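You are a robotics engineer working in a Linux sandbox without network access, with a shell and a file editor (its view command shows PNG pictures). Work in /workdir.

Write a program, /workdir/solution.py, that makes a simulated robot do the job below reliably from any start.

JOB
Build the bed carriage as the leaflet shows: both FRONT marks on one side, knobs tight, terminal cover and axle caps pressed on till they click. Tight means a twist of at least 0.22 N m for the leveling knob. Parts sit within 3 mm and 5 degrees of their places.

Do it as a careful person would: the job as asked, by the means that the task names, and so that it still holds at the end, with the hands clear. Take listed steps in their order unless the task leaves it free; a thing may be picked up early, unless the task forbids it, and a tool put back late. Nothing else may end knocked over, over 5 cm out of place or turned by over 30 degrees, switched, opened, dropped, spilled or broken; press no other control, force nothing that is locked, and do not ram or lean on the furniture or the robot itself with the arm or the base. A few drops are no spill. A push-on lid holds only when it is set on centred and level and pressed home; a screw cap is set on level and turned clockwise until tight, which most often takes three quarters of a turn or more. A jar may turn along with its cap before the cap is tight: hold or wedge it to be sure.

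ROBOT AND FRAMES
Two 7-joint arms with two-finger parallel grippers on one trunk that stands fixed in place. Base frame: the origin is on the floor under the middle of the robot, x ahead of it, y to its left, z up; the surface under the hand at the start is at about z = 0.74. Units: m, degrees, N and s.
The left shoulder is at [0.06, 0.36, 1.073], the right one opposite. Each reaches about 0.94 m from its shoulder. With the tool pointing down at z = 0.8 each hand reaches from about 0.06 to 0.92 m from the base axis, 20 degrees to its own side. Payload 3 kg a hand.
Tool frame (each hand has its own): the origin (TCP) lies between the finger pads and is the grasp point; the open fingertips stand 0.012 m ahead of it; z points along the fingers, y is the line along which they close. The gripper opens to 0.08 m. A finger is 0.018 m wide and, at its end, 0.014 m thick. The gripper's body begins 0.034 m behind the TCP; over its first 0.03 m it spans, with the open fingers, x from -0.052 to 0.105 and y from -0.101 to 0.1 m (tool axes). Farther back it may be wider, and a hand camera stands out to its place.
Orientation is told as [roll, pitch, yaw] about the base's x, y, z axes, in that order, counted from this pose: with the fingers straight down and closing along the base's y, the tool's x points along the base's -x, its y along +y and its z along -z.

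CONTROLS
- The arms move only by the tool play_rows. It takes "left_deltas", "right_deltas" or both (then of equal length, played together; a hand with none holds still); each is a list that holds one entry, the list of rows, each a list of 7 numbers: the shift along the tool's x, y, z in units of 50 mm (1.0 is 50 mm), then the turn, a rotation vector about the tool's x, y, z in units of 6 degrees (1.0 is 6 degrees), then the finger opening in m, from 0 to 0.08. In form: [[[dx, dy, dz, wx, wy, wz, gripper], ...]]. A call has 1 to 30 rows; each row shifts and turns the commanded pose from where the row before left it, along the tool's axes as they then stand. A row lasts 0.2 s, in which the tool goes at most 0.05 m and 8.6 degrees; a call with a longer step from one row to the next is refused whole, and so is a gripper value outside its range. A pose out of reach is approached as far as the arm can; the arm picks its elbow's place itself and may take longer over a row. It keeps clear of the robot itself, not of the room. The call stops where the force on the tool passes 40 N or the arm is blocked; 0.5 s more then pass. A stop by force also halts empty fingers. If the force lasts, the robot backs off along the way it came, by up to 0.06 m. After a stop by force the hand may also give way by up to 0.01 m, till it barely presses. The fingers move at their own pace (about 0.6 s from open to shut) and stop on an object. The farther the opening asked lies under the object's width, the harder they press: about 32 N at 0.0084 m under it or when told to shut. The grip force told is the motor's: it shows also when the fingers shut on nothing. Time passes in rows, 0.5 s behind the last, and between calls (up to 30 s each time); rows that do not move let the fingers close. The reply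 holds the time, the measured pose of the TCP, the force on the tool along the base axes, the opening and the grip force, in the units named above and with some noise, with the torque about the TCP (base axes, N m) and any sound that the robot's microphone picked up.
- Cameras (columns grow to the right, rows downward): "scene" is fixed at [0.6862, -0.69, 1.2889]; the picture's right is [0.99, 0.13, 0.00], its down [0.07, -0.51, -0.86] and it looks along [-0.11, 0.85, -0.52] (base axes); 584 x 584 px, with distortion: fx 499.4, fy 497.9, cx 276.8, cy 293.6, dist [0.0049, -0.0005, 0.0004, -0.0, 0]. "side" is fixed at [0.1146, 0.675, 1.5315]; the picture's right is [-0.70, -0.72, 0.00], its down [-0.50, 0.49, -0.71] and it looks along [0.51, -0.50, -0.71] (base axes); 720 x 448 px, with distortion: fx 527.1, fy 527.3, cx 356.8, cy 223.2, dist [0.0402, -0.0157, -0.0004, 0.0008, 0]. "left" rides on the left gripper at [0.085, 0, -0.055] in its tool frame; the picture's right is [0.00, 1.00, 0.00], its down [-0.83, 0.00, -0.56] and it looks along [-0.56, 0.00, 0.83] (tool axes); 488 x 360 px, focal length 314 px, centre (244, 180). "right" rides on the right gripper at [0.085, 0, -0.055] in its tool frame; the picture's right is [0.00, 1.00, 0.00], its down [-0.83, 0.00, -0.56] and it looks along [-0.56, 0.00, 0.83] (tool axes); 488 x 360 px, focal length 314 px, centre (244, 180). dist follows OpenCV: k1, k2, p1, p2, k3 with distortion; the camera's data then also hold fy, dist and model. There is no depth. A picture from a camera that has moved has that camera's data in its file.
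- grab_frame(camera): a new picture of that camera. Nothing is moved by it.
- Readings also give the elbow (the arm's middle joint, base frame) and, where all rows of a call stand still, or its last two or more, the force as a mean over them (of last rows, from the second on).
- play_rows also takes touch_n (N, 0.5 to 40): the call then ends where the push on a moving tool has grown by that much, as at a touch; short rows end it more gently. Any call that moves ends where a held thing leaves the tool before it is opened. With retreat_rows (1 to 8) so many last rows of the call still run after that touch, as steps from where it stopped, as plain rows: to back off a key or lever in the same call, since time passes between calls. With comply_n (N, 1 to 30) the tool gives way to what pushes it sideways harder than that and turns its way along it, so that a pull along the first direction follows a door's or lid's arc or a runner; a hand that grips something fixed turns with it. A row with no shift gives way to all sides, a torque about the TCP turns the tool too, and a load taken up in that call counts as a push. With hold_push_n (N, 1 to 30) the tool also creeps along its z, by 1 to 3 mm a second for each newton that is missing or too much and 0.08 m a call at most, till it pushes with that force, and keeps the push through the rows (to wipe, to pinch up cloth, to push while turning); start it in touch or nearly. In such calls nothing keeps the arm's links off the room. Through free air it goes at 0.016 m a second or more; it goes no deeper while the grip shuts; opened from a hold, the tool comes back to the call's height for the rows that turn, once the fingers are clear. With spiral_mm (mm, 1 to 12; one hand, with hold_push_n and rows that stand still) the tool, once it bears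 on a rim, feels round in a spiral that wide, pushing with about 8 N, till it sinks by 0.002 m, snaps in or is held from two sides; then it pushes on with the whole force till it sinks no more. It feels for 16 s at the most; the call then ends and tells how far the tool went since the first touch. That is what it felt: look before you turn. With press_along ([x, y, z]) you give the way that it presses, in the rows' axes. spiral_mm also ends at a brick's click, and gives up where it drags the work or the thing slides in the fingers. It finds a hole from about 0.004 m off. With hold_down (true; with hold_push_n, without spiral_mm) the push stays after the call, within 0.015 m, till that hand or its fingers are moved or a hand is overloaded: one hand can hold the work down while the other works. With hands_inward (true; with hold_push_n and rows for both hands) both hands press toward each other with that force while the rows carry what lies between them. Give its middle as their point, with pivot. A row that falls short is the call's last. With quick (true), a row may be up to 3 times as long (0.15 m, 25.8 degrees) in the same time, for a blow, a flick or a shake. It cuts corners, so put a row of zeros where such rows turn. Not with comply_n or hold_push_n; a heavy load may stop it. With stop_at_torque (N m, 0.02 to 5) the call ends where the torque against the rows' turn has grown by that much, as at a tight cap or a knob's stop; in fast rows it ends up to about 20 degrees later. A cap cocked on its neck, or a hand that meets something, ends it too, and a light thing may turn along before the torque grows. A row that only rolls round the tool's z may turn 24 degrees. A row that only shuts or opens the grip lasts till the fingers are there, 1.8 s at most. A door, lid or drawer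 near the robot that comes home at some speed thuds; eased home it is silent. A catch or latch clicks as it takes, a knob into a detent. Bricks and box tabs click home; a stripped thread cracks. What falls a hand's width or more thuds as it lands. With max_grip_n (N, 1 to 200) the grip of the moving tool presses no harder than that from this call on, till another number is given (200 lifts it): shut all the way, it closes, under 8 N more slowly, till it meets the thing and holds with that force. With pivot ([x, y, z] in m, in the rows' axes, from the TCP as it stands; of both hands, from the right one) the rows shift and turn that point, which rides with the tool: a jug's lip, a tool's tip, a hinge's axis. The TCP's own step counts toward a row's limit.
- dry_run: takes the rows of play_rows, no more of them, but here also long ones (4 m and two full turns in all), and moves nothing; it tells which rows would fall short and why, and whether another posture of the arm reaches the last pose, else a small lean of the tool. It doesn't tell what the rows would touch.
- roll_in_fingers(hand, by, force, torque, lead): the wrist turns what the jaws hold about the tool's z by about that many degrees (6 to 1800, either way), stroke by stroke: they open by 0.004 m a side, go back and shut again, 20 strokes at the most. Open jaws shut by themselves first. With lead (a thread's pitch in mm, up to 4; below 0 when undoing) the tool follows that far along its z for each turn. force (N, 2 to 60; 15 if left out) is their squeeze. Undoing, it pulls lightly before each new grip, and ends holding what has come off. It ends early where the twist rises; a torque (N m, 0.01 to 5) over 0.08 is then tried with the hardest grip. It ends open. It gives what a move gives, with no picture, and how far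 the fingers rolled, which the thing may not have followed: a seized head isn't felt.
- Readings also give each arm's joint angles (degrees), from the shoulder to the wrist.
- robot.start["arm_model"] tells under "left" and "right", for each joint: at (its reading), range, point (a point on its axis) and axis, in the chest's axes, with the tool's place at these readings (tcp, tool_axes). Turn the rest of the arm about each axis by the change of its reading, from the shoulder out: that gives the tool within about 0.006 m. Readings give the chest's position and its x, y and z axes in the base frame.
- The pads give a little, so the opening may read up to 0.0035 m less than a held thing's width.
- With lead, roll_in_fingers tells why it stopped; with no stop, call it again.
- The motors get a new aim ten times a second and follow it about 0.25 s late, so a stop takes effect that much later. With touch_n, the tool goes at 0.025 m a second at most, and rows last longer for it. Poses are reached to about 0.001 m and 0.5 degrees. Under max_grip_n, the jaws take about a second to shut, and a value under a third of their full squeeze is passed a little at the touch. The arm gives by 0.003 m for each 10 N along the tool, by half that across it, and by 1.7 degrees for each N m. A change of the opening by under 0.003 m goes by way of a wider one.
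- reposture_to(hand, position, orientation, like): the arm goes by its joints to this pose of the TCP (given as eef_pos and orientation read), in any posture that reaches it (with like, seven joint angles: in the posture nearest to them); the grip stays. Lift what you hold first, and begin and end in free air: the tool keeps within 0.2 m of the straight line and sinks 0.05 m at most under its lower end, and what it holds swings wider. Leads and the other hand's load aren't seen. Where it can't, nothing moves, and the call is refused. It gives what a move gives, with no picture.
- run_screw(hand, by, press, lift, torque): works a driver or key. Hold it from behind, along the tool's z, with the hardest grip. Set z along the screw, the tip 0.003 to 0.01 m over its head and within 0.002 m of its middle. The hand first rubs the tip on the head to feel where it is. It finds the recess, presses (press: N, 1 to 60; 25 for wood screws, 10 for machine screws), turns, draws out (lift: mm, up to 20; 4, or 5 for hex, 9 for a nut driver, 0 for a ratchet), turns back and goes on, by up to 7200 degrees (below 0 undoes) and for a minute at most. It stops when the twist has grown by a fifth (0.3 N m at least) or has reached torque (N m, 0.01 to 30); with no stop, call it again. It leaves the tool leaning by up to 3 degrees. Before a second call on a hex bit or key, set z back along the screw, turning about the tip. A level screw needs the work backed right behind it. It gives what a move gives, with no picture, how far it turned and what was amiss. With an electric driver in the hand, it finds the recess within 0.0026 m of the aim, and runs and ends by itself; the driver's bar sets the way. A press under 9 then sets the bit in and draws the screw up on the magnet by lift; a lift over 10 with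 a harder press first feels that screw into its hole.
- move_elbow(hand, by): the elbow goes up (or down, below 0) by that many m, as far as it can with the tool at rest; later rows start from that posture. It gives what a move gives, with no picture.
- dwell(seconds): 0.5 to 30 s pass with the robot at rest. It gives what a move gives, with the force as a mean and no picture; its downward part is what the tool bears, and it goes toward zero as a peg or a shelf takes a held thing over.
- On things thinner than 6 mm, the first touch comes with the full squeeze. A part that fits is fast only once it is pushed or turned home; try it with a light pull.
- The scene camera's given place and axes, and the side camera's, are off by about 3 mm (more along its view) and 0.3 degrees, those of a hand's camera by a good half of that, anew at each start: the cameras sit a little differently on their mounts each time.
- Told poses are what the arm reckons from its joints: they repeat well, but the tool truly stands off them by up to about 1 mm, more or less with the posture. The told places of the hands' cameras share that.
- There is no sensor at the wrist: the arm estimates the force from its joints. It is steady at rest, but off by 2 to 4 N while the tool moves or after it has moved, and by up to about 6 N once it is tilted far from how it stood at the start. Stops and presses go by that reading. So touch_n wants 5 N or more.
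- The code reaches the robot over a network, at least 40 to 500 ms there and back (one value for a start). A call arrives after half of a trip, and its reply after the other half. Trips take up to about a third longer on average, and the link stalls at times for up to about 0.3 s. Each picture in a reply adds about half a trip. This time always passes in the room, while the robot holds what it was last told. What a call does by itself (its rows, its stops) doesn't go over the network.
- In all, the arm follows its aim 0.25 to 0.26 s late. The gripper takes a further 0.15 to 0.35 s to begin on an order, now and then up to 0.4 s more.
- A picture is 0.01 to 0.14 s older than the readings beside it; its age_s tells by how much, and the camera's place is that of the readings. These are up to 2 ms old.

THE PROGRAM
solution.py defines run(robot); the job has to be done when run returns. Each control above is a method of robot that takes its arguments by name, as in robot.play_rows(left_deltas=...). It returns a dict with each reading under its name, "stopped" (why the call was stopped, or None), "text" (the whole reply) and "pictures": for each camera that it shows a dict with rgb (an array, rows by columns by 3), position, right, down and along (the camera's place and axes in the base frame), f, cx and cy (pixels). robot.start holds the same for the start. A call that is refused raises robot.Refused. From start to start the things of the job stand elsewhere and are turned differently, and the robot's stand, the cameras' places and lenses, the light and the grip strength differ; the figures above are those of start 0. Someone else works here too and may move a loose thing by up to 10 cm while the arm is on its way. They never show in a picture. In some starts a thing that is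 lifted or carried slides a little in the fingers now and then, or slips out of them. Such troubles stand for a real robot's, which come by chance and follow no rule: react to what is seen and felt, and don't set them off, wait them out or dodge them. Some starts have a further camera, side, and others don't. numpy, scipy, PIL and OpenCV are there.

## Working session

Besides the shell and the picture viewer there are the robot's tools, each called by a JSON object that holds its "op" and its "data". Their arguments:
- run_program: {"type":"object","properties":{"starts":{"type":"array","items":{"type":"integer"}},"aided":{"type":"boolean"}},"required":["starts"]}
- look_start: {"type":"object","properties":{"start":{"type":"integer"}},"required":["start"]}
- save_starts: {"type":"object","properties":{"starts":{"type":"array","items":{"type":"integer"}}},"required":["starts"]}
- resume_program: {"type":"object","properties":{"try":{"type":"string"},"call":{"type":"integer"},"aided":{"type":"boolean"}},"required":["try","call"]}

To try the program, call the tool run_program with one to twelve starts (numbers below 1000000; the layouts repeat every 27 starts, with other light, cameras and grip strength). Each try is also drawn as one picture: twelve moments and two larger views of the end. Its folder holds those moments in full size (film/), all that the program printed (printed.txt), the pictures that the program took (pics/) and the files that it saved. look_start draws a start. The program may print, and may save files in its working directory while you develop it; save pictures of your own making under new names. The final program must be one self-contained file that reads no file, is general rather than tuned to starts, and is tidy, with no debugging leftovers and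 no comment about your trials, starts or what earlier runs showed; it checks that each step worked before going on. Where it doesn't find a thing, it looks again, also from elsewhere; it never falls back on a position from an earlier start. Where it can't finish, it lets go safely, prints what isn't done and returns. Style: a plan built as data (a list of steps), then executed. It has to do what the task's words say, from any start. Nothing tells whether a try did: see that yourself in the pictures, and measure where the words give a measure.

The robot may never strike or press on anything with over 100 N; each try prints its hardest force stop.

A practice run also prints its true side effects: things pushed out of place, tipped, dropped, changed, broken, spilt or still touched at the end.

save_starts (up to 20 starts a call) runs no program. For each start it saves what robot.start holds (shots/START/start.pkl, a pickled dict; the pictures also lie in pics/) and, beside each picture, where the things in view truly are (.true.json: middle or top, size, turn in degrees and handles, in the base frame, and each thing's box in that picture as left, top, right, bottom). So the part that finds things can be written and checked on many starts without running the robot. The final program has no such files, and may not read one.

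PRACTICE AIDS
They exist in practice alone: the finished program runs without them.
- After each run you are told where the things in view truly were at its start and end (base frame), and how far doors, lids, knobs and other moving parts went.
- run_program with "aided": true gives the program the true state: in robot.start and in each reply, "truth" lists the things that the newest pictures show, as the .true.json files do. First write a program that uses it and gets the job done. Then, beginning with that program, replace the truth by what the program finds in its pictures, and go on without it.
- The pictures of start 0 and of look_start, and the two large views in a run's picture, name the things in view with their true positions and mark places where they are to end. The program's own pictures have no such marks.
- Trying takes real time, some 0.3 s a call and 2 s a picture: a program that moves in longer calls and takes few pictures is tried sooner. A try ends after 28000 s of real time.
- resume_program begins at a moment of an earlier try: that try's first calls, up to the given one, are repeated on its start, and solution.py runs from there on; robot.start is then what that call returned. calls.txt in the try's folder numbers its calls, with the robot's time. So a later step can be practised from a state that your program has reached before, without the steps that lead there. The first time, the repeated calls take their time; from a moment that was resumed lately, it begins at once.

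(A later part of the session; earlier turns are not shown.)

```bash
cd /workdir && cat src/a_base.py src/b_vision.py
```

```text
"""Builds the bed carriage in the order of its leaflet.

The hand cameras find the bed and the loose parts. For each step of PLAN a grasp is chosen that is in
reach and clear of everything at both ends; the part is picked, measured in the fingers, felt onto its
pin and checked in a new picture. Units: m, degrees and N, except where a number is scaled by MM.
"""
from copy import copy
from dataclasses import dataclass
from functools import cache, partial
from itertools import product
from operator import itemgetter

import cv2
import numpy as np
from scipy.optimize import least_squares
from scipy.spatial.transform import Rotation

MM = 0.001
TABLE = 0.74
BED_TOP = TABLE + 13 * MM
UP = np.array([0.0, 0.0, 1.0])
OUTLOOKS = ((0.17, 10), (0.05, 25), (0.26, 0))      # for sweeps: the camera's distance before the bed, the tool's lean


class Setback(Exception):
    """A step did not go as meant."""


# ---------------------------------------------------------------- geometry

def turn(axes, degrees):
    return Rotation.from_euler(axes, degrees, degrees=True).as_matrix()


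def wrap(degrees, middle=0.0):
    return (degrees - middle + 180) % 360 - 180 + middle


class Pose:
    """A place with axes; called with points, it maps them from its own frame to the outer one."""

    def __init__(self, at=(0, 0, 0), axes=np.eye(3)):
        self.at, self.axes = np.array(at, float), axes

    def __call__(self, points):
        return np.asarray(points) @ self.axes.T + self.at

    def __mul__(self, inner):
        return Pose(self(inner.at), self.axes @ inner.axes)

    def local(self, points):
        return (np.asarray(points) - self.at) @ self.axes

    def inverse(self):
        return Pose(self.local(np.zeros(3)), self.axes.T)

    def shifted(self, by):
        return Pose(self.at + by, self.axes)

    def at_height(self, z):
        return Pose([*self.at[:2], z], self.axes)

    def turned(self, degrees, axis='z'):
        return Pose(self.at, self.axes @ turn(axis, degrees))


def apart(a, b):
    """The level distance between two points."""
    return float(np.hypot(*(np.asarray(a)[:2] - np.asarray(b)[:2])))


def angle(a, b):
    """The angle between two directions."""
    return np.degrees(np.arctan2(np.linalg.norm(np.cross(a, b)), a @ b))


def rings(*radii_and_heights, centre=(0, 0)):
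    """Points on level circles, which are given in mm."""
    angles = np.linspace(0, 2 * np.pi, 32, endpoint=False)
    return MM * np.vstack([np.c_[centre[0] + r * np.cos(angles), centre[1] + r * np.sin(angles), np.full(32, z)]
                           for r, z in radii_and_heights])


def patch(x0, x1, y0, y1, z, step=5):
    """Points all over a level rectangle, which is given in mm."""
    xs, ys = (np.linspace(a, b, int(np.ceil(abs(b - a) / step)) + 1) for a, b in ((x0, x1), (y0, y1)))
    return MM * np.array([(x, y, z) for x in xs for y in ys])


def rectangle(x, y):
    return [(x, y), (-x, y), (-x, -y), (x, -y)]


def mirrored(points):
    return np.vstack([points * [x, y, 1] for x in (1, -1) for y in (1, -1)])


# ---------------------------------------------------------------- the parts and their places

STUDS = [(62, 68), (62, -68), (-62, -68), (-62, 68)]
AXLES = [(27, 20), (0, -20), (-27, 20)]

# The top surfaces of the fixtures. The bed's frame lies in its face, with FRONT toward -x.
NEST = np.vstack([patch(-98, 98, -98, 98, -3, 7), patch(-82, 82, -82, 82, 0, 7), patch(62, 76, -12, 12, 9),
                  mirrored(patch(44, 90.5, 82.5, 90.5, 3)), mirrored(patch(82.5, 90.5, 44, 90.5, 3))]
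                 + [rings((2.5, 34), centre=stud) for stud in STUDS])
STAND = np.vstack([patch(-80, 80, -60, 60, 4, 7), mirrored(patch(54, 70, 0, 55, 18))])
STAND_RAILS = 18 * MM
LEAFLET = patch(0, 297, -210, 210, 0, 10) @ turn('y', -56).T    # from the middle of its foot
PLATE_CORNERS = [(74, 80), (50, 80), (50, 27), (-50, 27), (-50, 80), (-74, 80),
                 (-74, -80), (-50, -80), (-50, -27), (50, -27), (50, -80), (74, -80)]


@dataclass(frozen=True, eq=False)
class Kind:
    """A kind of part. Its frame lies in the middle of its underside; its numbers are in mm."""
    name: str
    solid: np.ndarray       # points on its surface
    colour: tuple           # the arguments of View.tint that single it out; None where it has no colour
    size: tuple             # its width along x and y where it is gripped, and the height of its middle
    symmetry: int           # the turn that leaves it the same; 0 if it is round
    tips: tuple             # heights of the fingertips over its underside to choose from
    shifts: tuple           # how far off its middle it may be gripped
    squeeze: float
    entry: float            # how far it goes on from where it first meets its pin
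    mark: float = None      # the radius at which its underside looks unlike its top; None if both are alike
    clicks: bool = False

    @property
    def middle(self):
        return self.size[2] * MM * UP

    @property
    def hull(self):
        """All that it may rest on: a knob stands on a hub that does not have its colour."""
        return np.vstack([self.solid, [0, 0, 0]])


COVER = Kind('terminal cover', np.vstack([patch(-10.3, 10.3, -15.3, 15.3, z) for z in (0, 13.8)]), (32, 70),
             (21, 31, 7), 180, tips=(3, 7), shifts=(4, 8, 12), squeeze=25, entry=9, mark=5, clicks=True)
SPACER = Kind('silicone spacer', rings((7.85, 0.3), (7.85, 17.7), (3, 18)), (10, 37),
              (16, 16, 9), 0, tips=(5.5, 10), shifts=(3, 6), squeeze=18, entry=34)
PLATE = Kind('carriage plate', np.vstack([mirrored(patch(50, 74, 0, 80, 4)), patch(-50, 50, -27, 27, 4)]
                                         + [rings((2.5, 29), (5, 10), centre=axle) for axle in AXLES]), None,
             (148, 54, 2), 360, tips=(-7, -3, 0.7), shifts=(12, 24), squeeze=200, entry=16)
KNOB = Kind('leveling knob', rings((17.4, 4.6), (17.4, 13.8), (10, 14), (3, 14)), (200, 240, 0.2),
            (36, 36, 9.2), 0, tips=(3, 7), shifts=(3, 6), squeeze=30, entry=6, mark=4.5)
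WHEEL = Kind('guide wheel', rings((9.7, 0), (12, 2.5), (12, 7.5), (9.7, 10), (3, 10)), None,
             (24, 24, 5), 0, tips=(2.5, 5), shifts=(3, 6), squeeze=25, entry=19)
CAP = Kind('axle cap', rings((6.8, 0), (6.8, 9.8), (3.6, 13.5)), (-25, 16),
           (14, 14, 6), 0, tips=(2.5, 5), shifts=(3, 6), squeeze=25, entry=8.5, mark=1, clicks=True)
SMALL_KINDS = (COVER, SPACER, KNOB, WHEEL, CAP)
GENTLE = 6              # the squeeze with which small parts are carried
THREAD = 5.5 * MM       # how far a knob runs down its stud until it is tight


@dataclass(frozen=True)
class Step:
    action: str         # the method of Builder that carries it out
    kind: Kind
    seat: tuple = None  # mm in the bed's frame

    def __str__(self):
        return f"{self.action.replace('_', ' ')} the {self.kind.name}" + (f' at {self.seat[:2]}' if self.seat else 's')


PLAN = ([Step('mount', COVER, (69, 0, 0))]
        + [Step('mount', SPACER, (*stud, 0)) for stud in STUDS]
        + [Step('bring_in', kind) for kind in (KNOB, WHEEL, CAP)]
        + [Step('mount', PLATE, (0, 0, 18))]
        + [Step(action, KNOB, (*stud, 28)) for stud in STUDS for action in ('mount', 'tighten')]
        + [Step('mount', WHEEL, (*axle, 28)) for axle in AXLES]
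        + [Step('mount', CAP, (*axle, 38.5)) for axle in AXLES])
MOUNTINGS = [step for step in PLAN if step.action == 'mount']


# ---------------------------------------------------------------- pictures

CAMERA = Pose([0.085, 0, -0.055], turn('y', -34.22) @ turn('z', 90))    # in the tool's frame

# Edges of the open pads in the tool's frame, each as start, end and the way to its dark side.
PAD_EDGES = MM * np.array([edge for s in (1, -1) for edge in (
    [[9, s * 49.3, 8], [9, s * 49.3, -3], [0, -s, 0]], [[7, s * 50.05, -4], [-7, s * 50.05, -4], [0, -s, 0]],
    [[9, s * 42, 9.15], [9, s * 46.5, 9.15], [0, 0, -1]], [[-9, s * 42, -5.4], [-9, s * 46.5, -5.4], [1, 0, 0]])])


class View:
    """A picture with its camera's pose. With an opening, the fingers hide a part of it."""

    def __init__(self, picture, mount=(0, 0, 0), gain=(1, 1, 1), opening=None):
        self.rgb = picture['rgb'] * np.float32(gain)
        self.light = self.rgb.mean(axis=2)
        self.hsv = cv2.cvtColor(cv2.GaussianBlur(self.rgb, (0, 0), 0.6), cv2.COLOR_RGB2HSV)
        axes = np.array([picture['right'], picture['down'], picture['along']]).T
        self.eye = Pose(picture['position'], axes) * Pose(mount)
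        self.focus, self.centre = picture['f'], np.array([picture['cx'], picture['cy']]) - 0.5
        self.opening = opening
        self.fields = {}

    def project(self, points):
        local = self.eye.local(points)
        return self.centre + self.focus * local[..., :2] / np.maximum(local[..., 2:], MM)

    def rays(self, pixels):
        return (np.asarray(pixels) - self.centre) / self.focus @ self.eye.axes[:, :2].T + self.eye.axes[:, 2]

    def onto(self, pixels, z):
        rays = self.rays(pixels)
        return self.eye.at + rays * (z - self.eye.at[2]) / np.minimum(rays[..., 2:], -MM)

    def sees(self, pixels):
        seen = ((pixels > 2) & (pixels < np.array(self.light.shape[::-1]) - 3)).all(axis=-1)
        if self.opening is not None:
            seen &= (pixels[..., 1] < 256) | (abs(pixels[..., 0] - self.centre[0]) < 1500 * self.opening - 12)
        return seen

    def tint(self, first, last, pale=0.35):
        """How clearly each pixel has a hue between these two and is more than pale, from 0 to 1."""
        hue, saturation, value = cv2.split(self.hsv)
        return (((hue - first) % 360 < last - first) * np.clip(saturation / pale - 1, 0, 1)
                * np.minimum(saturation * value / 24, 1))

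    def coolness(self):
        red, green, blue = cv2.split(cv2.GaussianBlur(self.rgb, (0, 0), 1))
        return (2 * blue - red - green) / (2 * blue + red + green + 1)

    def darkness(self):
        """Which pixels are as dark as the plate."""
        return self.hsv[..., 2] < 0.3 * np.median(self.hsv[..., 2])

    def greyness(self):
        """From -1 where a pixel is as warm in colour as the table to 1 where it is white or grey; 0 on the plate."""
        coolness = self.coolness()
        return np.clip((coolness - np.median(coolness)) / 0.03 - 1, -1, 1) * ~self.darkness()

    def whiteness(self):
        """How clearly each pixel is light and cooler in colour than the table near it, from 0 to 1."""
        width = int(0.08 * self.focus / (self.eye.at[2] - TABLE)) | 1
        plain = np.float32((self.hsv[..., 1] < 0.4) & (self.light > 0.55 * np.median(self.light)))
        coolness = self.coolness()
        total, weight = (cv2.blur(image, (width, width)) for image in (plain * coolness, plain))
        return plain * np.clip((coolness - (total - 0.005) / (weight + 0.05)) / 0.04, 0, 1)

    def field(self, kind):
        """An image that is high on parts of this kind and falls off at their outline."""
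        if kind not in self.fields:
            self.fields[kind] = (-np.log(self.hsv[..., 2] + 25) if kind is PLATE
                                 else self.whiteness() if kind is WHEEL else self.tint(*kind.colour))
        return self.fields[kind]

    def filling(self, kind, pose):
        """How fully a small part's colour fills its outline at this pose, and how fully a border round it."""
        pixels = self.project(pose(kind.solid))
        corner, size = pixels.min(axis=0) - 6, np.int32(np.minimum(np.ptp(pixels, axis=0), 300)) + 13
        inside = np.zeros(size[::-1], np.float32)
        cv2.fillConvexPoly(inside, cv2.convexHull(np.int32(np.round(16 * (pixels - corner)))), 1, shift=4)
        window = corner + np.mgrid[:size[0], :size[1]].T
        seen, colour = self.sees(window), sample(self.field(kind), window) > 0.5
        return tuple((area * seen * colour).sum() / max((area * seen).sum(), 1)
                     for area in (inside, cv2.dilate(inside, None, iterations=5) - inside))

    def covers(self, points, pixel):
        """Whether the pixel lies within the hull of these points."""
        hull = cv2.convexHull(self.project(points).astype(np.float32))
        return cv2.pointPolygonTest(hull, tuple(map(float, pixel)), False) > 0


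def sample(image, pixels):
    return cv2.remap(image, pixels.astype(np.float32), None, cv2.INTER_LINEAR, borderMode=cv2.BORDER_REPLICATE)


def edge_points(view, pose, edges, spacing):
    """Points along straight edges (start, end, outward), with their outward normals in the picture."""
    rows = np.array([(a + t * (b - a), b - a, out) for a, b, out in edges
                     for t in np.linspace(0, 1, int(np.linalg.norm(b - a) / spacing) + 2)])
    points, along, outward = rows.transpose(1, 0, 2)
    pixels = view.project(pose(points))
    normals = (view.project(pose(points + MM * along)) - pixels)[:, ::-1] * [1, -1]
    normals /= np.linalg.norm(normals, axis=1, keepdims=True) + 1e-12
    side = ((view.project(pose(points + MM * outward)) - pixels) * normals).sum(axis=1, keepdims=True)
    return points, normals * np.sign(side)


def polygon_edges(corners):
    corners = MM * np.c_[corners, np.zeros(len(corners))]
    return [np.array([a + 0.06 * (b - a), b + 0.06 * (a - b), np.cross(b - a, UP)])
            for a, b in zip(corners, np.roll(corners, -1, axis=0))]


def bed_outline(view, pose):
    return edge_points(view, pose, polygon_edges(rectangle(81, 81)), 3 * MM)


def plate_outline(view, pose):
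    """Of each side of the plate, the lower edge shows where the side faces the camera, else the upper."""
    eye, edges = pose.local(view.eye.at), polygon_edges(PLATE_CORNERS)
    for edge in edges:
        edge[:2, 2] = 0 if (eye - edge[0]) @ edge[2] > 0 else 4 * MM
    return edge_points(view, pose, edges, 3 * MM)


def hull_outline(solid, view, pose):
    pixels = view.project(pose(solid))
    start = cv2.convexHull(pixels.astype(np.float32), returnPoints=False)[:, 0]
    end = np.roll(start, -1)
    lengths = np.linalg.norm(pixels[end] - pixels[start], axis=1)
    marks = (np.arange(48) + 0.5) / 48 * lengths.sum()
    side = np.searchsorted(lengths.cumsum(), marks)
    rest = ((lengths.cumsum()[side] - marks) / lengths[side])[:, None]
    normals = (pixels[end] - pixels[start])[side, ::-1] * [1, -1] / lengths[side, None]
    return solid[start[side]] * rest + solid[end[side]] * (1 - rest), normals


def fit(sights, outline, guess, spread, reaches=(8, 4, 2), least=0.2):
    """Moves a pose until its outline lies on the edges in some (view, field) pairs.

    spread tells how far the guess may be off: mm along and degrees about its own axes, 0 for not at all.
    Returns the pose and the share of the visible outline that lies on an edge.
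    """
    spread = np.array(spread, float)
    free = spread > 0

    def posed(x):
        change = np.zeros(6)
        change[free] = x * spread[free]
        return guess * Pose(change[:3] * MM, Rotation.from_rotvec(change[3:], degrees=True).as_matrix())

    def misses(x):
        pose = posed(x)
        return np.concatenate([((view.project(pose(points)) - edge) * normals).sum(axis=1)
                               for view, points, edge, normals in matches] + [x])

    x = np.zeros(free.sum())
    for reach in reaches:
        matches, visible, offsets = [], 0, np.arange(-reach, reach + 0.1, 0.25)
        for view, field in sights:
            points, normals = outline(view, posed(x))
            pixels = view.project(posed(x)(points))
            probes = pixels[:, None] + offsets[:, None] * normals[:, None]
            drop = sum(np.sign(k) * sample(field, probes - k * normals[:, None]) for k in (1.5, 0.75, -0.75, -1.5)) / 2
            best = drop.argmax(axis=1)
            good = view.sees(pixels) & (drop.max(axis=1) > least) & (best > 0) & (best < len(offsets) - 1)
            visible += view.sees(pixels).sum()
            matches.append((view, points[good], probes[good, best[good]], normals[good]))
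        x = least_squares(misses, x, loss='cauchy', f_scale=max(0.7, reach / 4), xtol=1e-3, ftol=1e-4).x
    return posed(x), (abs(misses(x)[:-len(x)]) < 1.3).sum() / max(visible, 24)


def calibrate(picture):
    """A hand camera's offset on its mount and its white balance, from the open fingers in its picture."""
    view = View(picture)
    view.eye = CAMERA
    pads, _ = fit([(view, np.log(view.light + 20))], lambda v, pose: edge_points(v, pose, PAD_EDGES, 0.5 * MM),
                  Pose(), (3, 3, 3, 0, 0, 0), (14, 8, 3, 2), 0.15)
    white = np.median(np.vstack([view.rgb[330:345, 25:45], view.rgb[330:345, -45:-25]]), axis=(0, 1))
    return -pads.at @ CAMERA.axes, white.mean() / white


def level_grid(centre, half_x, half_y, z, step):
    x, y = np.meshgrid(np.arange(-half_x, half_x, step), np.arange(-half_y, half_y, step), indexing='ij')
    return np.stack([centre[0] + x, centre[1] + y, np.full(x.shape, z)], axis=-1)


def from_above(views, field_of, grid):
    """The mean of a field over the views that show each point of a level grid; 0 where none does."""
    total, count = np.zeros(grid.shape[:2], np.float32), np.zeros(grid.shape[:2], np.float32)
    for view in views:
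        pixels = view.project(grid)
        total += view.sees(pixels) * sample(np.float32(field_of(view)), pixels)
        count += view.sees(pixels)
    return total / np.maximum(count, 1)


def match_shape(evidence, grid, corners, yaws):
    """Where a polygon (mm) best covers positive evidence and has negative evidence round it."""
    step = grid[1, 0, 0] - grid[0, 0, 0]
    half = int((np.linalg.norm(corners, axis=1).max() + 16) * MM / step)
    results = []
    for yaw in yaws:
        inside = np.zeros((2 * half + 1,) * 2, np.float32)
        polygon = half + np.array(corners) @ turn('z', yaw)[:2, :2].T * MM / step
        cv2.fillPoly(inside, [np.int32(np.round(16 * polygon[:, ::-1]))], 1, shift=4)
        border = cv2.dilate(inside, None, iterations=int(12 * MM / step)) - inside
        scores = cv2.filter2D(evidence, -1, inside / inside.sum() - border / border.sum(),
                              borderType=cv2.BORDER_CONSTANT) / 2
        best = np.unravel_index(scores.argmax(), scores.shape)
        results.append((Pose(grid[best], turn('z', yaw)), scores[best]))
    return max(results, key=lambda result: result[1])


def lettered_side(views, pose, yaws, lettering):
    """The pose, turned by the one of these yaws that puts white letters where FRONT is printed."""
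    def whiteness(yaw):
        spots = [(view, view.project(pose.turned(yaw)(lettering))) for view in views]
        levels = np.concatenate([sample(view.rgb.min(axis=2), pixels[None])[0][view.sees(pixels)]
                                 for view, pixels in spots])
        return np.percentile(levels, 80) if len(levels) > 20 else 45
    return pose.turned(max(yaws, key=whiteness))


def spot_bed(views):
    """Roughly where the red bed lies in its green nest, or None."""
    grid = level_grid((0.7, 0), 0.4, 0.5, BED_TOP, 4 * MM)
    evidence = from_above(views, lambda view: view.tint(-25, 12) - 2 * view.tint(85, 160), grid)
    pose, score = match_shape(evidence, grid, rectangle(81, 81), range(-45, 45, 5))
    return pose if score > 0.35 else None


def fit_bed(views, guess, spread, reaches=(8, 4, 2)):
    sights = [(view, np.clip(view.rgb[..., 0] - view.rgb[..., 1], 0, None) / 80) for view in views]
    return fit(sights, bed_outline, guess, spread, reaches)


def fit_plate(views, guess, spread=(15, 15, 12, 6, 6, 6), reaches=(12, 8, 4, 2, 2)):
    return fit([(view, view.field(PLATE)) for view in views], plate_outline, guess, spread, reaches, 0.3)


def find_plate(views, around):
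    """The pose of the loose plate, or None."""
    grids = [level_grid(around, 0.3, 0.72, TABLE + height * MM, 3 * MM) for height in (8, 20, 32, 46)]
    rough, score = max((match_shape(from_above(views, lambda view: 2.0 * view.darkness() - 1, grid), grid,
                                    PLATE_CORNERS, range(0, 180, 6)) for grid in grids), key=lambda match: match[1])
    if score < 0.3:
        return None
    views = sorted(views, key=lambda view: apart(view.eye.at, rough.at))[:3]
    pose, share = max((fit_plate(views, rough.shifted(-PLATE.middle).turned(tilt, axis))
                       for tilt, axis in [(0, 'x'), *product((12, -12), 'xy')]), key=lambda result: result[1])
    return lettered_side(views, pose, (0, 180), patch(-65, -59, -16, 16, 4, 1)) if share > 0.6 else None


def find_stand(views, around):
    """The pose of the grey stand, which the plate may partly hide, or None."""
    grid = level_grid(around - (0.04, 0, 0), 0.15, 0.55, TABLE + 8 * MM, 2 * MM)
    pose, score = match_shape(from_above(views, View.greyness, grid), grid, rectangle(79, 59), range(-90, 90, 3))
    return pose.at_height(TABLE) if score > 0.3 else None


def find_leaflet(views, around):
    """The pose of the leaflet that leans behind the work, or None."""
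    grid = level_grid(around + (0.22, 0, 0), 0.13, 0.55, TABLE, 3 * MM)
    strip, score = match_shape(from_above(views, View.greyness, grid), grid, rectangle(15, 210), range(-30, 31, 2))
    edges = MM * np.array([[(0, -205, 0), (0, 205, 0), (0, 0, -1)]]
                          + [[(3, y, 5), (34, y, 50), (0, y, 0)] for y in (210, -210)])
    pose, share = fit([(view, view.greyness()) for view in views], lambda v, p: edge_points(v, p, edges, 4 * MM),
                      strip * Pose([-15 * MM, 0, 0]), (10, 20, 0, 0, 0, 3), (20, 10, 4, 2), 0.4)
    return pose if score > 0.1 and share > 0.3 else None


def spot_patches(view, kind, masks):
    """The middle pixels of the patches that have about the colour and size of such a part, outside some hulls."""
    shown = np.uint8(view.field(kind) > 0.5)
    for points in masks:
        cv2.fillConvexPoly(shown, cv2.convexHull(np.int32(np.clip(view.project(points), -9999, 9999))), 0)
    width = int(3 * MM * view.focus / (view.eye.at[2] - TABLE)) | 1
    _, _, stats, middles = cv2.connectedComponentsWithStats(cv2.morphologyEx(shown, cv2.MORPH_OPEN, np.ones((width,) * 2)))
    patches = []
    for (left, top, across, down, area), pixel in zip(stats[1:], middles[1:]):
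        outline = view.project(view.onto(pixel, TABLE) + kind.solid).astype(np.float32)
        if (0.22 < area / max(cv2.contourArea(cv2.convexHull(outline)), 1) < 6
                and view.sees(np.array([(left, top), (left, top + down), (left + across, top + down)])).all()):
            patches.append(pixel)
    return patches


def fit_small(views, kind, guess, across, up=0, tilt=0):
    """Like fit, for a small part; the figure that it returns also tells how well the part's colour fills it."""
    lie = Pose(-guess.axes @ kind.middle, guess.axes)
    yaw = 20 if kind.symmetry or abs(guess.axes[2, 2]) < 0.99 else 0
    middle, share = fit([(view, view.field(kind)) for view in views], partial(hull_outline, lie(kind.solid)),
                        Pose(guess(kind.middle)), (across, across, up, tilt, tilt, yaw))
    return middle * lie, (share + np.mean([np.subtract(*view.filling(kind, middle * lie)) for view in views])) / 2


def underside_shows(view, kind, pose):
    """From 1 where the part's underside is seen as it should be at this pose to -1 where its top is; else 0."""
    facing = 1 - angle(-pose.axes[:, 2], view.eye.at - pose.at) / 80
    if kind.mark is None or facing <= 0:
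        return 0.0
    mark, body = (view.project(pose(points))[None] for points in (rings((kind.mark, 0)), kind.solid * (0.85, 0.85, 1)))
    value = view.hsv[..., 2]
    unlike = (sample(view.field(kind), mark) < 0.5) | (sample(value, mark) < 0.65 * np.percentile(sample(value, body), 70))
    return min(1.0, 3 * facing) * (2 * unlike.mean() - 1)


def triangulate(views, patches, near):
    """The point near another on which patches of several views agree best, and the views that show it."""
    points = np.array([view.onto(pixel, TABLE + height * MM) for view, pixels in zip(views, patches)
                       for pixel in pixels for height in range(4, 66)]).reshape(-1, 3)
    if not len(points):
        return near, []
    misses = np.array([np.linalg.norm(view.project(points)[:, None] - np.reshape(pixels, (-1, 2)), axis=2)
                       .min(axis=1, initial=14) for view, pixels in zip(views, patches)])
    best = (misses.sum(axis=0) + np.hypot(*(points - near)[:, :2].T) / (5 * MM)).argmin()
    return points[best], [view for view, miss in zip(views, misses[:, best]) if miss < 14]


def make_out(views, patches, kind, near):
    """The pose of a small part that lies anyhow near a point, from the patches in several views; or None."""
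    middle, views = triangulate(views, patches, near)
    if len(views) < 2:
        return None

    def placed(yaw, tilt, spin):
        axes = turn('ZYZ', [yaw, tilt, spin])
        return Pose(middle - axes @ kind.middle, axes)

    def judge(pose, quality):
        return quality + 0.3 * np.mean([underside_shows(view, kind, pose) for view in views])

    results = []
    for tilt in (0, 35, 90, 145, 180)[:3 if kind.mark is None else 5]:
        guesses = [placed(yaw, tilt, spin) for yaw in range(0, 360 if tilt % 180 or kind.symmetry else 1, 20)
                   for spin in range(0, kind.symmetry or 1, 90)]
        guesses.sort(key=lambda pose: -judge(pose, np.mean([np.subtract(*view.filling(kind, pose)) for view in views])))
        for guess in guesses[:4]:
            rests = tilt % 90 == 0
            pose, quality = fit_small(views, kind, guess, 5, 5, 0 if rests else 15)
            results.append((judge(pose, quality) + rests * (0.1 if kind.colour else 0.2), quality, pose))
    _, quality, pose = max(results, key=lambda result: result[0])
    over_table = pose(kind.hull)[:, 2].min() - TABLE
    return pose.shifted(-over_table * (abs(over_table) < 3 * MM) * UP) if quality > 0.48 else None
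```

```bash
cd /workdir && cat src/c_world.py src/d_hand.py
```

```text
# ---------------------------------------------------------------- what lies where

@dataclass(eq=False)
class Thing:
    kind: Kind
    pose: Pose
    known: bool = True          # how it lies has been made out
    distance: float = np.inf    # from the nearest camera that showed it well

    @property
    def middle(self):
        return self.pose(self.kind.middle)

    @property
    def tilt(self):
        return angle(self.pose.axes[:, 2], UP)

    @property
    def upright(self):
        return self.tilt < (40 if self.kind is PLATE else 8)

    def points(self, scale=1.0):
        return self.pose(self.kind.middle + scale * (self.kind.solid - self.kind.middle))


class Bench:
    """What is known of the table: the fixtures, the loose parts and those already mounted."""

    def __init__(self, bed):
        self.bed = bed
        self.stand = None
        self.leaflet = None
        self.ground = bed(NEST)     # points that are known to lie over the table
        self.loose = []
        self.mounted = {}           # by their seats

    def seat(self, step):
        return self.bed * Pose(MM * np.array(step.seat))

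    def parts(self, kind):
        return [thing for thing in self.loose if thing.kind is kind]

    def wanted(self, kind):
        """How many parts of this kind are still to be mounted."""
        return sum(step.kind is kind and step.seat not in self.mounted for step in MOUNTINGS)

    def finished(self):
        """The bench as it will be once the carriage is built."""
        bench = copy(self)
        bench.loose, bench.mounted = [], {step.seat: Thing(step.kind, self.seat(step)) for step in MOUNTINGS}
        return bench

    def doubtful(self, kind):
        """What may be the parts of a small kind that are missing, the likeliest first."""
        parts = self.parts(kind)
        if kind is PLATE or sum(thing.known for thing in parts) >= self.wanted(kind):
            return []
        return sorted((thing for thing in parts if not thing.known),
                      key=lambda thing: (thing.distance, apart(thing.pose.at, self.bed.at)))

    def tall_things(self):
        return self.leaflet.shifted([-4 * MM, 0, 0])(LEAFLET) if self.leaflet else np.zeros((0, 3))

    def obstacles(self, but=None):
        """Points on and under all that a hand has to keep clear of."""
        things = [thing for thing in self.loose + list(self.mounted.values())
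                  if thing is not but and (thing.kind is not WHEEL or thing.distance < np.inf)]
        tops = np.vstack([self.bed(NEST), self.tall_things()] + ([self.stand(STAND)] if self.stand else [])
                         + [thing.points() for thing in things])
        below = np.vstack([tops[::2] - depth * MM * UP for depth in (18, 36, 54)])
        return np.vstack([tops, below[below[:, 2] > BED_TOP + 3 * MM]])

    def is_uncovered(self, thing):
        """Whether a thing can be lifted without taking the plate along."""
        over = [plate.points() - thing.middle for plate in self.parts(PLATE) if plate is not thing]
        return not any(((np.hypot(*points[:, :2].T) < (thing.kind.size[0] / 2 + 2) * MM) & (points[:, 2] > 0)).any()
                       for points in over)

    def patches(self, view, kind):
        """The middle pixels of what may be loose parts of a small kind."""
        masks = [thing.points(1.3) for thing in self.mounted.values() if thing.kind is kind]
        masks += [self.leaflet(LEAFLET)] if self.leaflet else []
        masks += [self.bed(patch(-84, 84, -84, 84, 0, 168))] if kind is CAP else []
        masks += [self.stand(STAND)] if kind is WHEEL and self.stand else []
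        return [pixel for pixel in spot_patches(view, kind, masks)
                if (abs(view.onto(pixel, TABLE) - self.bed.at)[:2] < (0.34, 0.66)).all()]

    def take_stock(self, views):
        """Brings all loose parts up to date from a sweep, and returns those that it shows well."""
        self.loose = [thing for thing in self.loose if thing.known and thing.kind is not PLATE]
        plate = find_plate(views, self.bed.at) if self.wanted(PLATE) else None
        seen = [Thing(PLATE, plate)] if plate else []
        self.loose += seen
        seen += [thing for view in views for thing in self.notice(view)]
        for thing in self.loose:
            thing.known &= thing in seen
        return seen

    def notice(self, view):
        """Brings the small loose parts up to date from a picture, and returns those that it shows well."""
        seen = []
        for kind in filter(self.wanted, SMALL_KINDS):
            missed = self.parts(kind)
            for pixel in self.patches(view, kind):
                thing = next((thing for thing in missed if view.covers(thing.points(1.2), pixel)), None)
                if thing:
                    missed.remove(thing)
                else:
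                    thing = Thing(kind, Pose(view.onto(pixel, TABLE + kind.middle[2]) - kind.middle), known=False)
                    self.loose.append(thing)
                if self.update(thing, view):
                    seen.append(thing)
            complete = not self.doubtful(kind)
            for thing in self.parts(kind):
                if thing in missed and self.shows(view, thing) or complete and thing.distance == np.inf:
                    self.loose.remove(thing)
        return seen

    @staticmethod
    def update(thing, view):
        """Corrects a thing's place from a picture; returns whether the picture shows it as it is thought to lie."""
        if thing.kind is PLATE:
            thing.pose, share = fit_plate([view], thing.pose, (4, 4, 2, 1, 1, 2))
            return share > 0.55
        yaws = range(0, 1 if thing.known else thing.kind.symmetry or 1, 45)
        pose, quality = max((fit_small([view], thing.kind, thing.pose.turned(yaw), 7) for yaw in yaws), key=itemgetter(1))
        distance = np.linalg.norm(pose.at - view.eye.at)
        if quality > 0.5 and distance < max(thing.distance, 0.23):
            thing.pose, thing.distance = pose, distance
        return quality > (0.5 if thing.upright else 0.35)

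    def shows(self, view, thing):
        """Whether this thing would have to be seen in a picture."""
        blinds = [self.bed(NEST)] + [other.points() for other in self.parts(PLATE) + list(self.mounted.values())]
        return (np.linalg.norm(thing.pose.at - view.eye.at) < 0.2 and view.sees(view.project(thing.points(1.4))).all()
                and not any(view.covers(points, view.project(thing.middle)) for points in blinds))

    def free_places(self, thing, near):
        """Poses at which a part can be set down upright with room round it, the nearest to a point first."""
        obstacles = self.obstacles(but=thing)
        places = []
        if thing.kind is PLATE and self.stand:
            others = np.vstack([self.bed(NEST)] + [other.points() for other in self.loose if other is not thing])
            for y, yaw in product((0, 20, -20, 35), (0, 180)):
                place = (self.stand * Pose([0, y * MM, STAND_RAILS])).turned(yaw)
                if (abs(place.local(others)[:, :2]) > (0.09, 0.095)).any(axis=1).all():
                    places.append(place)
        ground = cv2.convexHull(np.float32(self.ground[:, :2]))
        room = np.array([0.095, 0.1]) if thing.kind is PLATE else np.array([0.045, 0.045])
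        grid = level_grid(self.bed.at, 0.25, 0.55, TABLE, 0.015).reshape(-1, 3)
        for at in sorted(grid, key=lambda at: apart(at, near)):
            place = Pose(at, self.bed.axes)
            if (cv2.pointPolygonTest(ground, tuple(at[:2]), True) > room[0] - 0.04
                    and all(apart(at, other.at) > 0.03 for other in places)
                    and (abs(place.local(obstacles)[:, :2]) > room).any(axis=1).all()):
                places.append(place)
                if len(places) >= 16:
                    break
        return places


# ---------------------------------------------------------------- the hands

DOWN = np.diag([-1.0, 1.0, -1.0])
CRUISE = TABLE + 0.095      # height of the TCP at which a hand and its load pass over the work
STRETCH = 0.716             # the farthest that a wrist gets from its shoulder
ROOM = 2.5 * MM             # the least room that a hand needs beside it
PLAY = 9 * MM               # how much wider than a part the fingers open round it


def tool_axes(yaw=0.0, lean=0.0):
    """The tool pointing down; a positive lean lifts its camera's side."""
    return turn('xyz', [0, lean, yaw]) @ DOWN


def gripper_boxes(inner, outer):
    """The half of the gripper at y > 0, as (low, high) corners; its pad sweeps between two openings."""
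    near, far = inner / MM / 2, outer / MM / 2
    return MM * np.array([
        [(-9, near, -4), (9, far + 14, 12)], [(-10, near, -14), (10, far + 21, -4)],    # pad, slanted shank
        [(-11, near, -36), (11, far + 29, -14)], [(-22, -1, -55), (22, 102, -34)],      # finger's root, palm
        [(-33, -1, -110), (33, 105, -55)], [(-55, -1, -280), (55, 95, -107)],           # housing, wrist
        [(-53, -1, -80), (-30, 30, -41)], [(30, -1, -95), (107, 25, -45)]])             # sensor, camera


def room_around(tool, boxes, obstacles):
    """The gap between the gripper at this pose and the nearest obstacle. Less of it is needed below than beside."""
    heights = (boxes * (1, 0, 1) * tool.axes[2]).min(axis=1).sum(axis=1) - boxes[:, 1, 1] * abs(tool.axes[2, 1])
    if tool.at[2] + heights.min() < TABLE:
        return -1.0
    local = tool.local(obstacles - 2 * MM * UP)
    local[:, 1] = abs(local[:, 1])
    local = local[(local < (0.12, 0.12, 0.025)).all(axis=1) & (local[:, 0] > -0.07)][:, None]
    return np.maximum(boxes[:, 0] - local, local - boxes[:, 1]).max(axis=2).min(initial=0.012)


class Hand:
    """One arm with its gripper and camera."""

    def __init__(self, robot, side):
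        self.robot, self.side = robot, side
        self.sign = 1 if side == 'left' else -1
        self.shoulder = np.array([0.06, 0.36 * self.sign, 1.073])
        self.rest = Pose([0.45, 0.48 * self.sign, 1.0], DOWN)
        self.mount, self.gain = calibrate(robot.start['pictures'][side])
        self.read(robot.start)
        self.aim, self.gap = self.pose, 0.08    # the commanded pose and opening
        self.load = None                        # the thing in its fingers, posed in the tool's frame
        self.heard_click = False

    @property
    def resting(self):
        return np.linalg.norm(self.aim.at - self.rest.at) < 0.01

    def read(self, reply):
        self.pose = Pose(reply[f'{self.side}_eef_pos'], turn('xyz', reply[f'{self.side}_orientation']) @ DOWN)
        self.opening, self.joints = reply[f'{self.side}_opening'], reply[f'{self.side}_joint angles']
        self.text = reply.get('text', '')

    def look(self):
        picture = self.robot.grab_frame(camera=self.side)['pictures'][self.side]
        return View(picture, self.mount, self.gain, self.opening)

    def bearing(self, at):
        return np.degrees(np.arctan2(at[1] - self.shoulder[1], at[0] - self.shoulder[0]))

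    def angles(self, pose):
        """Roll, pitch and yaw, with the yaw counted the way that the wrist gets there."""
        x, y, z = (pose.axes @ DOWN).T
        roll, pitch, yaw = np.degrees([np.arctan2(y[2], z[2]), -np.arcsin(x[2]), np.arctan2(x[1], x[0])])
        return np.array([roll, pitch, wrap(yaw, self.bearing(pose.at) - 45 * self.sign)])

    def twist(self, pose):
        return (self.angles(pose)[2] - self.bearing(pose.at)) * self.sign

    def stretch(self, pose):
        wrist = pose.local(self.shoulder) + (0, 0, 0.207)
        return np.hypot(wrist[2], np.hypot(*wrist[:2]) - 0.088)

    def reaches(self, pose):
        return self.stretch(pose) <= STRETCH and pose.at[1] * self.sign > -0.24 and -205 <= self.twist(pose) <= 92

    def effort(self, pose):
        """How awkward a pose is for this arm, and how much of a turn it takes to get there."""
        return (abs(self.twist(pose)) / 120 + abs(self.angles(pose)[2] - self.angles(self.aim)[2]) / 400
                + max(0, self.stretch(pose) - 0.7) / 0.008)

    def path(self, poses, pace=0.045):
        """The poses, a row apart, from the commanded one through these."""
        result = []
        for a, b in zip([self.aim] + poses, poses):
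            start, change = self.angles(a), self.angles(b) - self.angles(a)
            count = int(np.ceil(max(np.linalg.norm(b.at - a.at) / pace, np.linalg.norm(change) / 7.5) - 1e-6))
            result += [Pose(a.at + (b.at - a.at) * k / count, turn('xyz', start + change * k / count) @ DOWN)
                       for k in range(1, count + 1)]
        return result

    def rows(self, poses, gap=None, pace=0.045):
        """Rows through these poses, which count as commanded from here on."""
        self.gap = self.gap if gap is None else gap
        rows = []
        for pose in self.path(poses, pace):
            step = self.aim.inverse() * pose
            rows.append([*step.at / 0.05, *Rotation.from_matrix(step.axes).as_rotvec(degrees=True) / 6, self.gap])
            self.aim = pose
        return rows

    def play(self, rows, **options):
        """Plays rows and returns why they were stopped, if they were."""
        for first in range(0, len(rows), 30):
            batch = np.array(rows[first:first + 30], float).tolist()
            reply = self.robot.play_rows(**{f'{self.side}_deltas': [batch]}, **options)
            self.read(reply)
            self.heard_click |= 'snap' in self.text or 'click' in self.text
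            if reply['stopped'] or 'hold_push_n' in options:
                self.aim = self.pose
            if self.load and ('left the tool' in self.text or self.opening < 5 * MM):
                kind, self.load, self.aim = self.load.kind, None, self.pose
                raise Setback(f'the {kind.name} left the fingers')
            if reply['stopped']:
                return reply['stopped']
        return None

    def move(self, rows):
        """Plays rows through free air, and makes up for what the tool then stands off its aim."""
        stopped, goal = self.play(rows), self.aim
        miss = goal.inverse() * self.pose
        if np.linalg.norm(miss.at) > 2.5 * MM or Rotation.from_matrix(miss.axes).magnitude() > np.radians(1.5):
            self.aim = self.pose
            stopped = self.play(self.rows([goal], pace=0.025))
        else:
            self.aim = goal * Pose(0.3 * miss.at)
        if stopped:
            raise Setback(f'the {self.side} hand was stopped: {stopped}')

    def feel(self, poses, force, pace):
        """Moves slowly through these poses; returns whether a touch ended it."""
        return bool(self.play(self.rows(poses, pace=pace), touch_n=force))

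    def search(self, force, spiral):
        """Presses down and feels round for a pin; returns whether the held part is caught on one."""
        self.play([[0] * 6 + [self.gap]] * 3, hold_push_n=force, spiral_mm=spiral,
                  press_along=(-UP @ self.aim.axes).tolist())
        return 'held from two sides' in self.text

    def shut(self, force):
        self.gap = 0
        self.play([[0] * 7], max_grip_n=force)

    def let_go(self):
        self.gap, self.load = min(self.opening + PLAY, 0.08), None
        self.play([[0] * 6 + [self.gap]])


# ---------------------------------------------------------------- choosing grasps

@dataclass(frozen=True)
class Grip:
    """A way to hold an upright part. The tool leans about the line along which its fingers close."""
    kind: Kind
    yaw: float
    lean: float
    shift: float
    tip: float

    @property
    def width(self):
        return self.kind.size[self.yaw % 180 == 0] * MM

    @property
    def cost(self):
        return (abs(self.lean) / 8 + abs(self.shift) / self.kind.size[0] * 7 + self.kind.tips.index(self.tip) / 2
                + (self.yaw == 90))

    def tools(self, part, yaws):
        """The tool's poses for a part at this pose, turned by each of these yaws."""
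        height = self.tip + 12 * np.cos(np.radians(self.lean)) + 9 * abs(np.sin(np.radians(self.lean)))
        hold = Pose([self.shift * MM, 0, height * MM], tool_axes(0, self.lean))
        return [part.turned(self.yaw + yaw) * hold for yaw in yaws]


def grips_for(kind):
    yaws = {0: (0,), 180: (0, 90), 360: (0, 180)}[kind.symmetry]
    shifts = [0] + [sign * shift for shift in kind.shifts for sign in (1, -1)]
    leans = (0, -10, 10, -15, 15, -20, 20, 25, 30, 35, 40, 45)
    return sorted((Grip(kind, *choice) for choice in product(yaws, leans, shifts, kind.tips)),
                  key=lambda grip: grip.cost)


@dataclass
class Transfer:
    """How one hand takes a thing elsewhere: the width that it grips, and the tool's poses at both ends."""
    hand: Hand
    thing: Thing
    width: float
    start: Pose
    end: Pose
    cost: float


def nearby(obstacles, at):
    return obstacles[np.hypot(*(obstacles - at)[:, :2].T) < 0.25]


def best_stance(hand, tools, width, obstacles):
    """The easiest of these poses that is in reach and has room, with its cost; or (None, infinity)."""
    boxes = gripper_boxes(width, width + PLAY)
    best, least = None, np.inf
    for cost, tool in sorted(((hand.effort(tool), tool) for tool in tools if hand.reaches(tool)), key=itemgetter(0)):
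        if cost >= least:
            break
        room = room_around(tool, boxes, obstacles)
        cost += max(0, 7 * MM - room) / (2 * MM)
        if room >= ROOM and cost < least:
            best, least = tool, cost
    return best, least


def plan_transfer(bench, hands, things, place):
    """The easiest way to take one of these upright things to a place, or None."""
    best = None
    for thing in filter(bench.is_uncovered, things):
        obstacles, yaws = bench.obstacles(but=thing), range(0, 360, thing.kind.symmetry or 15)
        at_start, at_end = nearby(obstacles, thing.pose.at), nearby(obstacles, place.at)
        able = [hand for hand in hands if max(apart(hand.shoulder, pose.at) for pose in (thing.pose, place)) < 0.92]
        for grip, hand in product(grips_for(thing.kind), able):
            cost = grip.cost + apart(thing.pose.at, place.at) + 0.5 * hand.resting
            if best and cost >= best.cost:
                continue
            start, start_cost = best_stance(hand, grip.tools(thing.pose, yaws), grip.width, at_start)
            end, end_cost = best_stance(hand, grip.tools(place, yaws) if start else [], grip.width, at_end)
            if end and (best is None or cost + start_cost + end_cost < best.cost):
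                best = Transfer(hand, thing, grip.width, start, end, cost + start_cost + end_cost)
    return best


def plan_relay(bench, hands, thing, seat=None):
    """A way to move an upright thing to a free place, from which it can be taken to a seat if one is given."""
    near = thing.pose.at if seat is None else (thing.pose.at + seat.at) / 2 - (0.15, 0, 0)
    places = [place for place in bench.free_places(thing, near) if apart(place.at, thing.pose.at) > 0.04]
    if not plan_transfer(bench, hands, [thing], thing.pose):
        return None
    for place in places:
        if seat is None or plan_transfer(bench, hands, [Thing(thing.kind, place)], seat):
            transfer = plan_transfer(bench, hands, [thing], place)
            if transfer:
                return transfer
    return None


def level_grasps(thing):
    """Frames at a fallen thing's middle, with z up and y along a line on which fingers can close; and its width there."""
    kind, axes = thing.kind, thing.pose.axes
    if kind.symmetry:
        lines = [(axes[:, 0], kind.size[0]), (axes[:, 1], kind.size[1])]
    elif abs(axes[2, 2]) > 0.99:
        lines = [(turn('z', yaw)[:, 1], kind.size[0]) for yaw in range(0, 180, 15)]
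    else:
        lines = [(np.cross(axes[:, 2], UP), kind.size[0])]
    lines.append((axes[:, 2], kind.solid[:, 2].max() / MM))
    return [(Pose(thing.middle, turn('z', np.degrees(np.arctan2(line[1], line[0])) + side)), width * MM)
            for line, width in lines if abs(line[2]) < 0.45 for side in (90, -90)]


def plan_tipping(bench, hands, thing):
    """A way to take a fallen thing to a free place and leave it nearer to upright, or None.

    The tool takes it leaning one way and lets go leaning the other, which turns it by up to a right angle.
    """
    kind, obstacles, margin = thing.kind, bench.obstacles(but=thing), 1.5 * MM * UP
    places = bench.free_places(thing, bench.bed.at + (-0.08, np.copysign(0.2, thing.pose.at[1] - bench.bed.at[1]), 0))
    grasps, at_start = level_grasps(thing), nearby(obstacles, thing.pose.at)

    def hold(lean, offset):
        return Pose(-margin, tool_axes(0, lean)) * Pose([-offset[0] * MM, 0, -offset[1] * MM])

    @cache
    def start_for(hand, frame, width, lean, offset):
        return best_stance(hand, [frame * hold(lean, offset)], width, at_start)

    @cache
    def end_for(hand, height, width, lean, offset):
        for place, lift in product(places[:8], (0, 2, 4)):
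            tools = [place.shifted((height + lift) * MM * UP).turned(yaw) * hold(lean, offset) for yaw in range(0, 360, 30)]
            end, cost = best_stance(hand, tools, width, nearby(obstacles, place.at))
            if end:
                return end, cost + lift / 3
        return None, np.inf

    choices, leans = [], (-35, -30, -25, -20, -10, 0, 15, 30, 40, 45, 50, 55)
    for (frame, width), first, last in product(grasps, leans, leans):
        axes = turn('y', last - first) @ frame.axes.T @ thing.pose.axes
        tilt = angle(axes[:, 2], UP)
        tilt = min(tilt, 180 - tilt) if kind.mark is None else tilt
        rest = 90 * round(tilt / 90)
        if abs(tilt - rest) <= (13 if rest else 30):
            height = -round(min((kind.hull - kind.middle) @ axes[2]) / MM)
            cost = rest / 9 + abs(tilt - rest) / 5 + (abs(first) + abs(last)) / 60 + 20 * (rest > thing.tilt - 20 > 0)
            choices += [(cost + abs(x) / 4 + z / 2, frame, width, first, last, (x, z), height)
                        for x, z in product((0, 3, -3, 6, -6), (4, 7, 9.5, 11.5))]
    best = None
    for (cost, frame, width, first, last, offset, height), hand in product(sorted(choices, key=itemgetter(0)), hands):
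        if best and cost >= best.cost - 1:
            break
        start, start_cost = start_for(hand, frame, width, first, offset)
        end, end_cost = end_for(hand, height, width, last, offset) if start else (None, np.inf)
        if end and (best is None or cost + start_cost + end_cost < best.cost):
            best = Transfer(hand, thing, width, start.shifted(margin), end.shifted(margin), cost + start_cost + end_cost)
    return best


def plan_looks(bench, hands, thing):
    """Up to three (hand, pose) from which a thing is seen close by, from directions as unlike as can be."""
    obstacles = nearby(bench.obstacles(but=thing), thing.pose.at)
    around, boxes, options = obstacles - thing.middle, gripper_boxes(0, 0.08), []
    for hand, yaw, lean, distance in product(hands, range(0, 360, 20), (-10, 5, 25), (0.14, 0.2)):
        axes = tool_axes(yaw, lean)
        tool = Pose(thing.middle - axes @ CAMERA([0, -0.01, distance]), axes)
        if hand.reaches(tool) and room_around(tool, boxes, obstacles) > 10 * MM:
            way = (tool(CAMERA.at) - thing.middle) / distance
            hidden = ((around @ way > 8 * MM) & (np.linalg.norm(np.cross(around, way), axis=1) < 7 * MM)).any()
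            options.append((hand, tool, way, 4 * hand.effort(tool) + 200 * distance + 40 * hidden))
    chosen = []
    for _ in range(3 if options else 0):
        chosen.append(min(options, key=lambda option: option[3] + 12 * sum(option[0] is not other[0] for other in chosen)
                          - min([60] + [angle(option[2], other[2]) for other in chosen])))
    return sorted((option[:2] for option in chosen), key=lambda look: (look[0].resting, look[0].twist(look[1])))


def plan_strokes(hand, knob, obstacles):
    """The tool's pose at the start of a clockwise stroke on a knob, and that stroke's sweep; or (None, 0)."""
    best, sweep = None, 0
    for lean in (0, 10, -10, 15, 20, 25, 30, 35):
        grip, first, run = Grip(KNOB, 0, lean, 0, KNOB.tips[0]), None, 0
        boxes = gripper_boxes(grip.width, grip.width + PLAY)
        top = hand.bearing(knob) + (90 if hand.sign > 0 else 200)
        for tool in grip.tools(Pose(knob), top - np.arange(0, 291, 5)):
            if hand.reaches(tool) and room_around(tool, boxes, obstacles) >= ROOM:
                first, run = (first, run + 5) if first else (tool, 0)
                if sweep < run <= 285:
                    best, sweep = first, run
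            else:
                first = None
        if sweep >= 100:
            break
    return best, sweep
```

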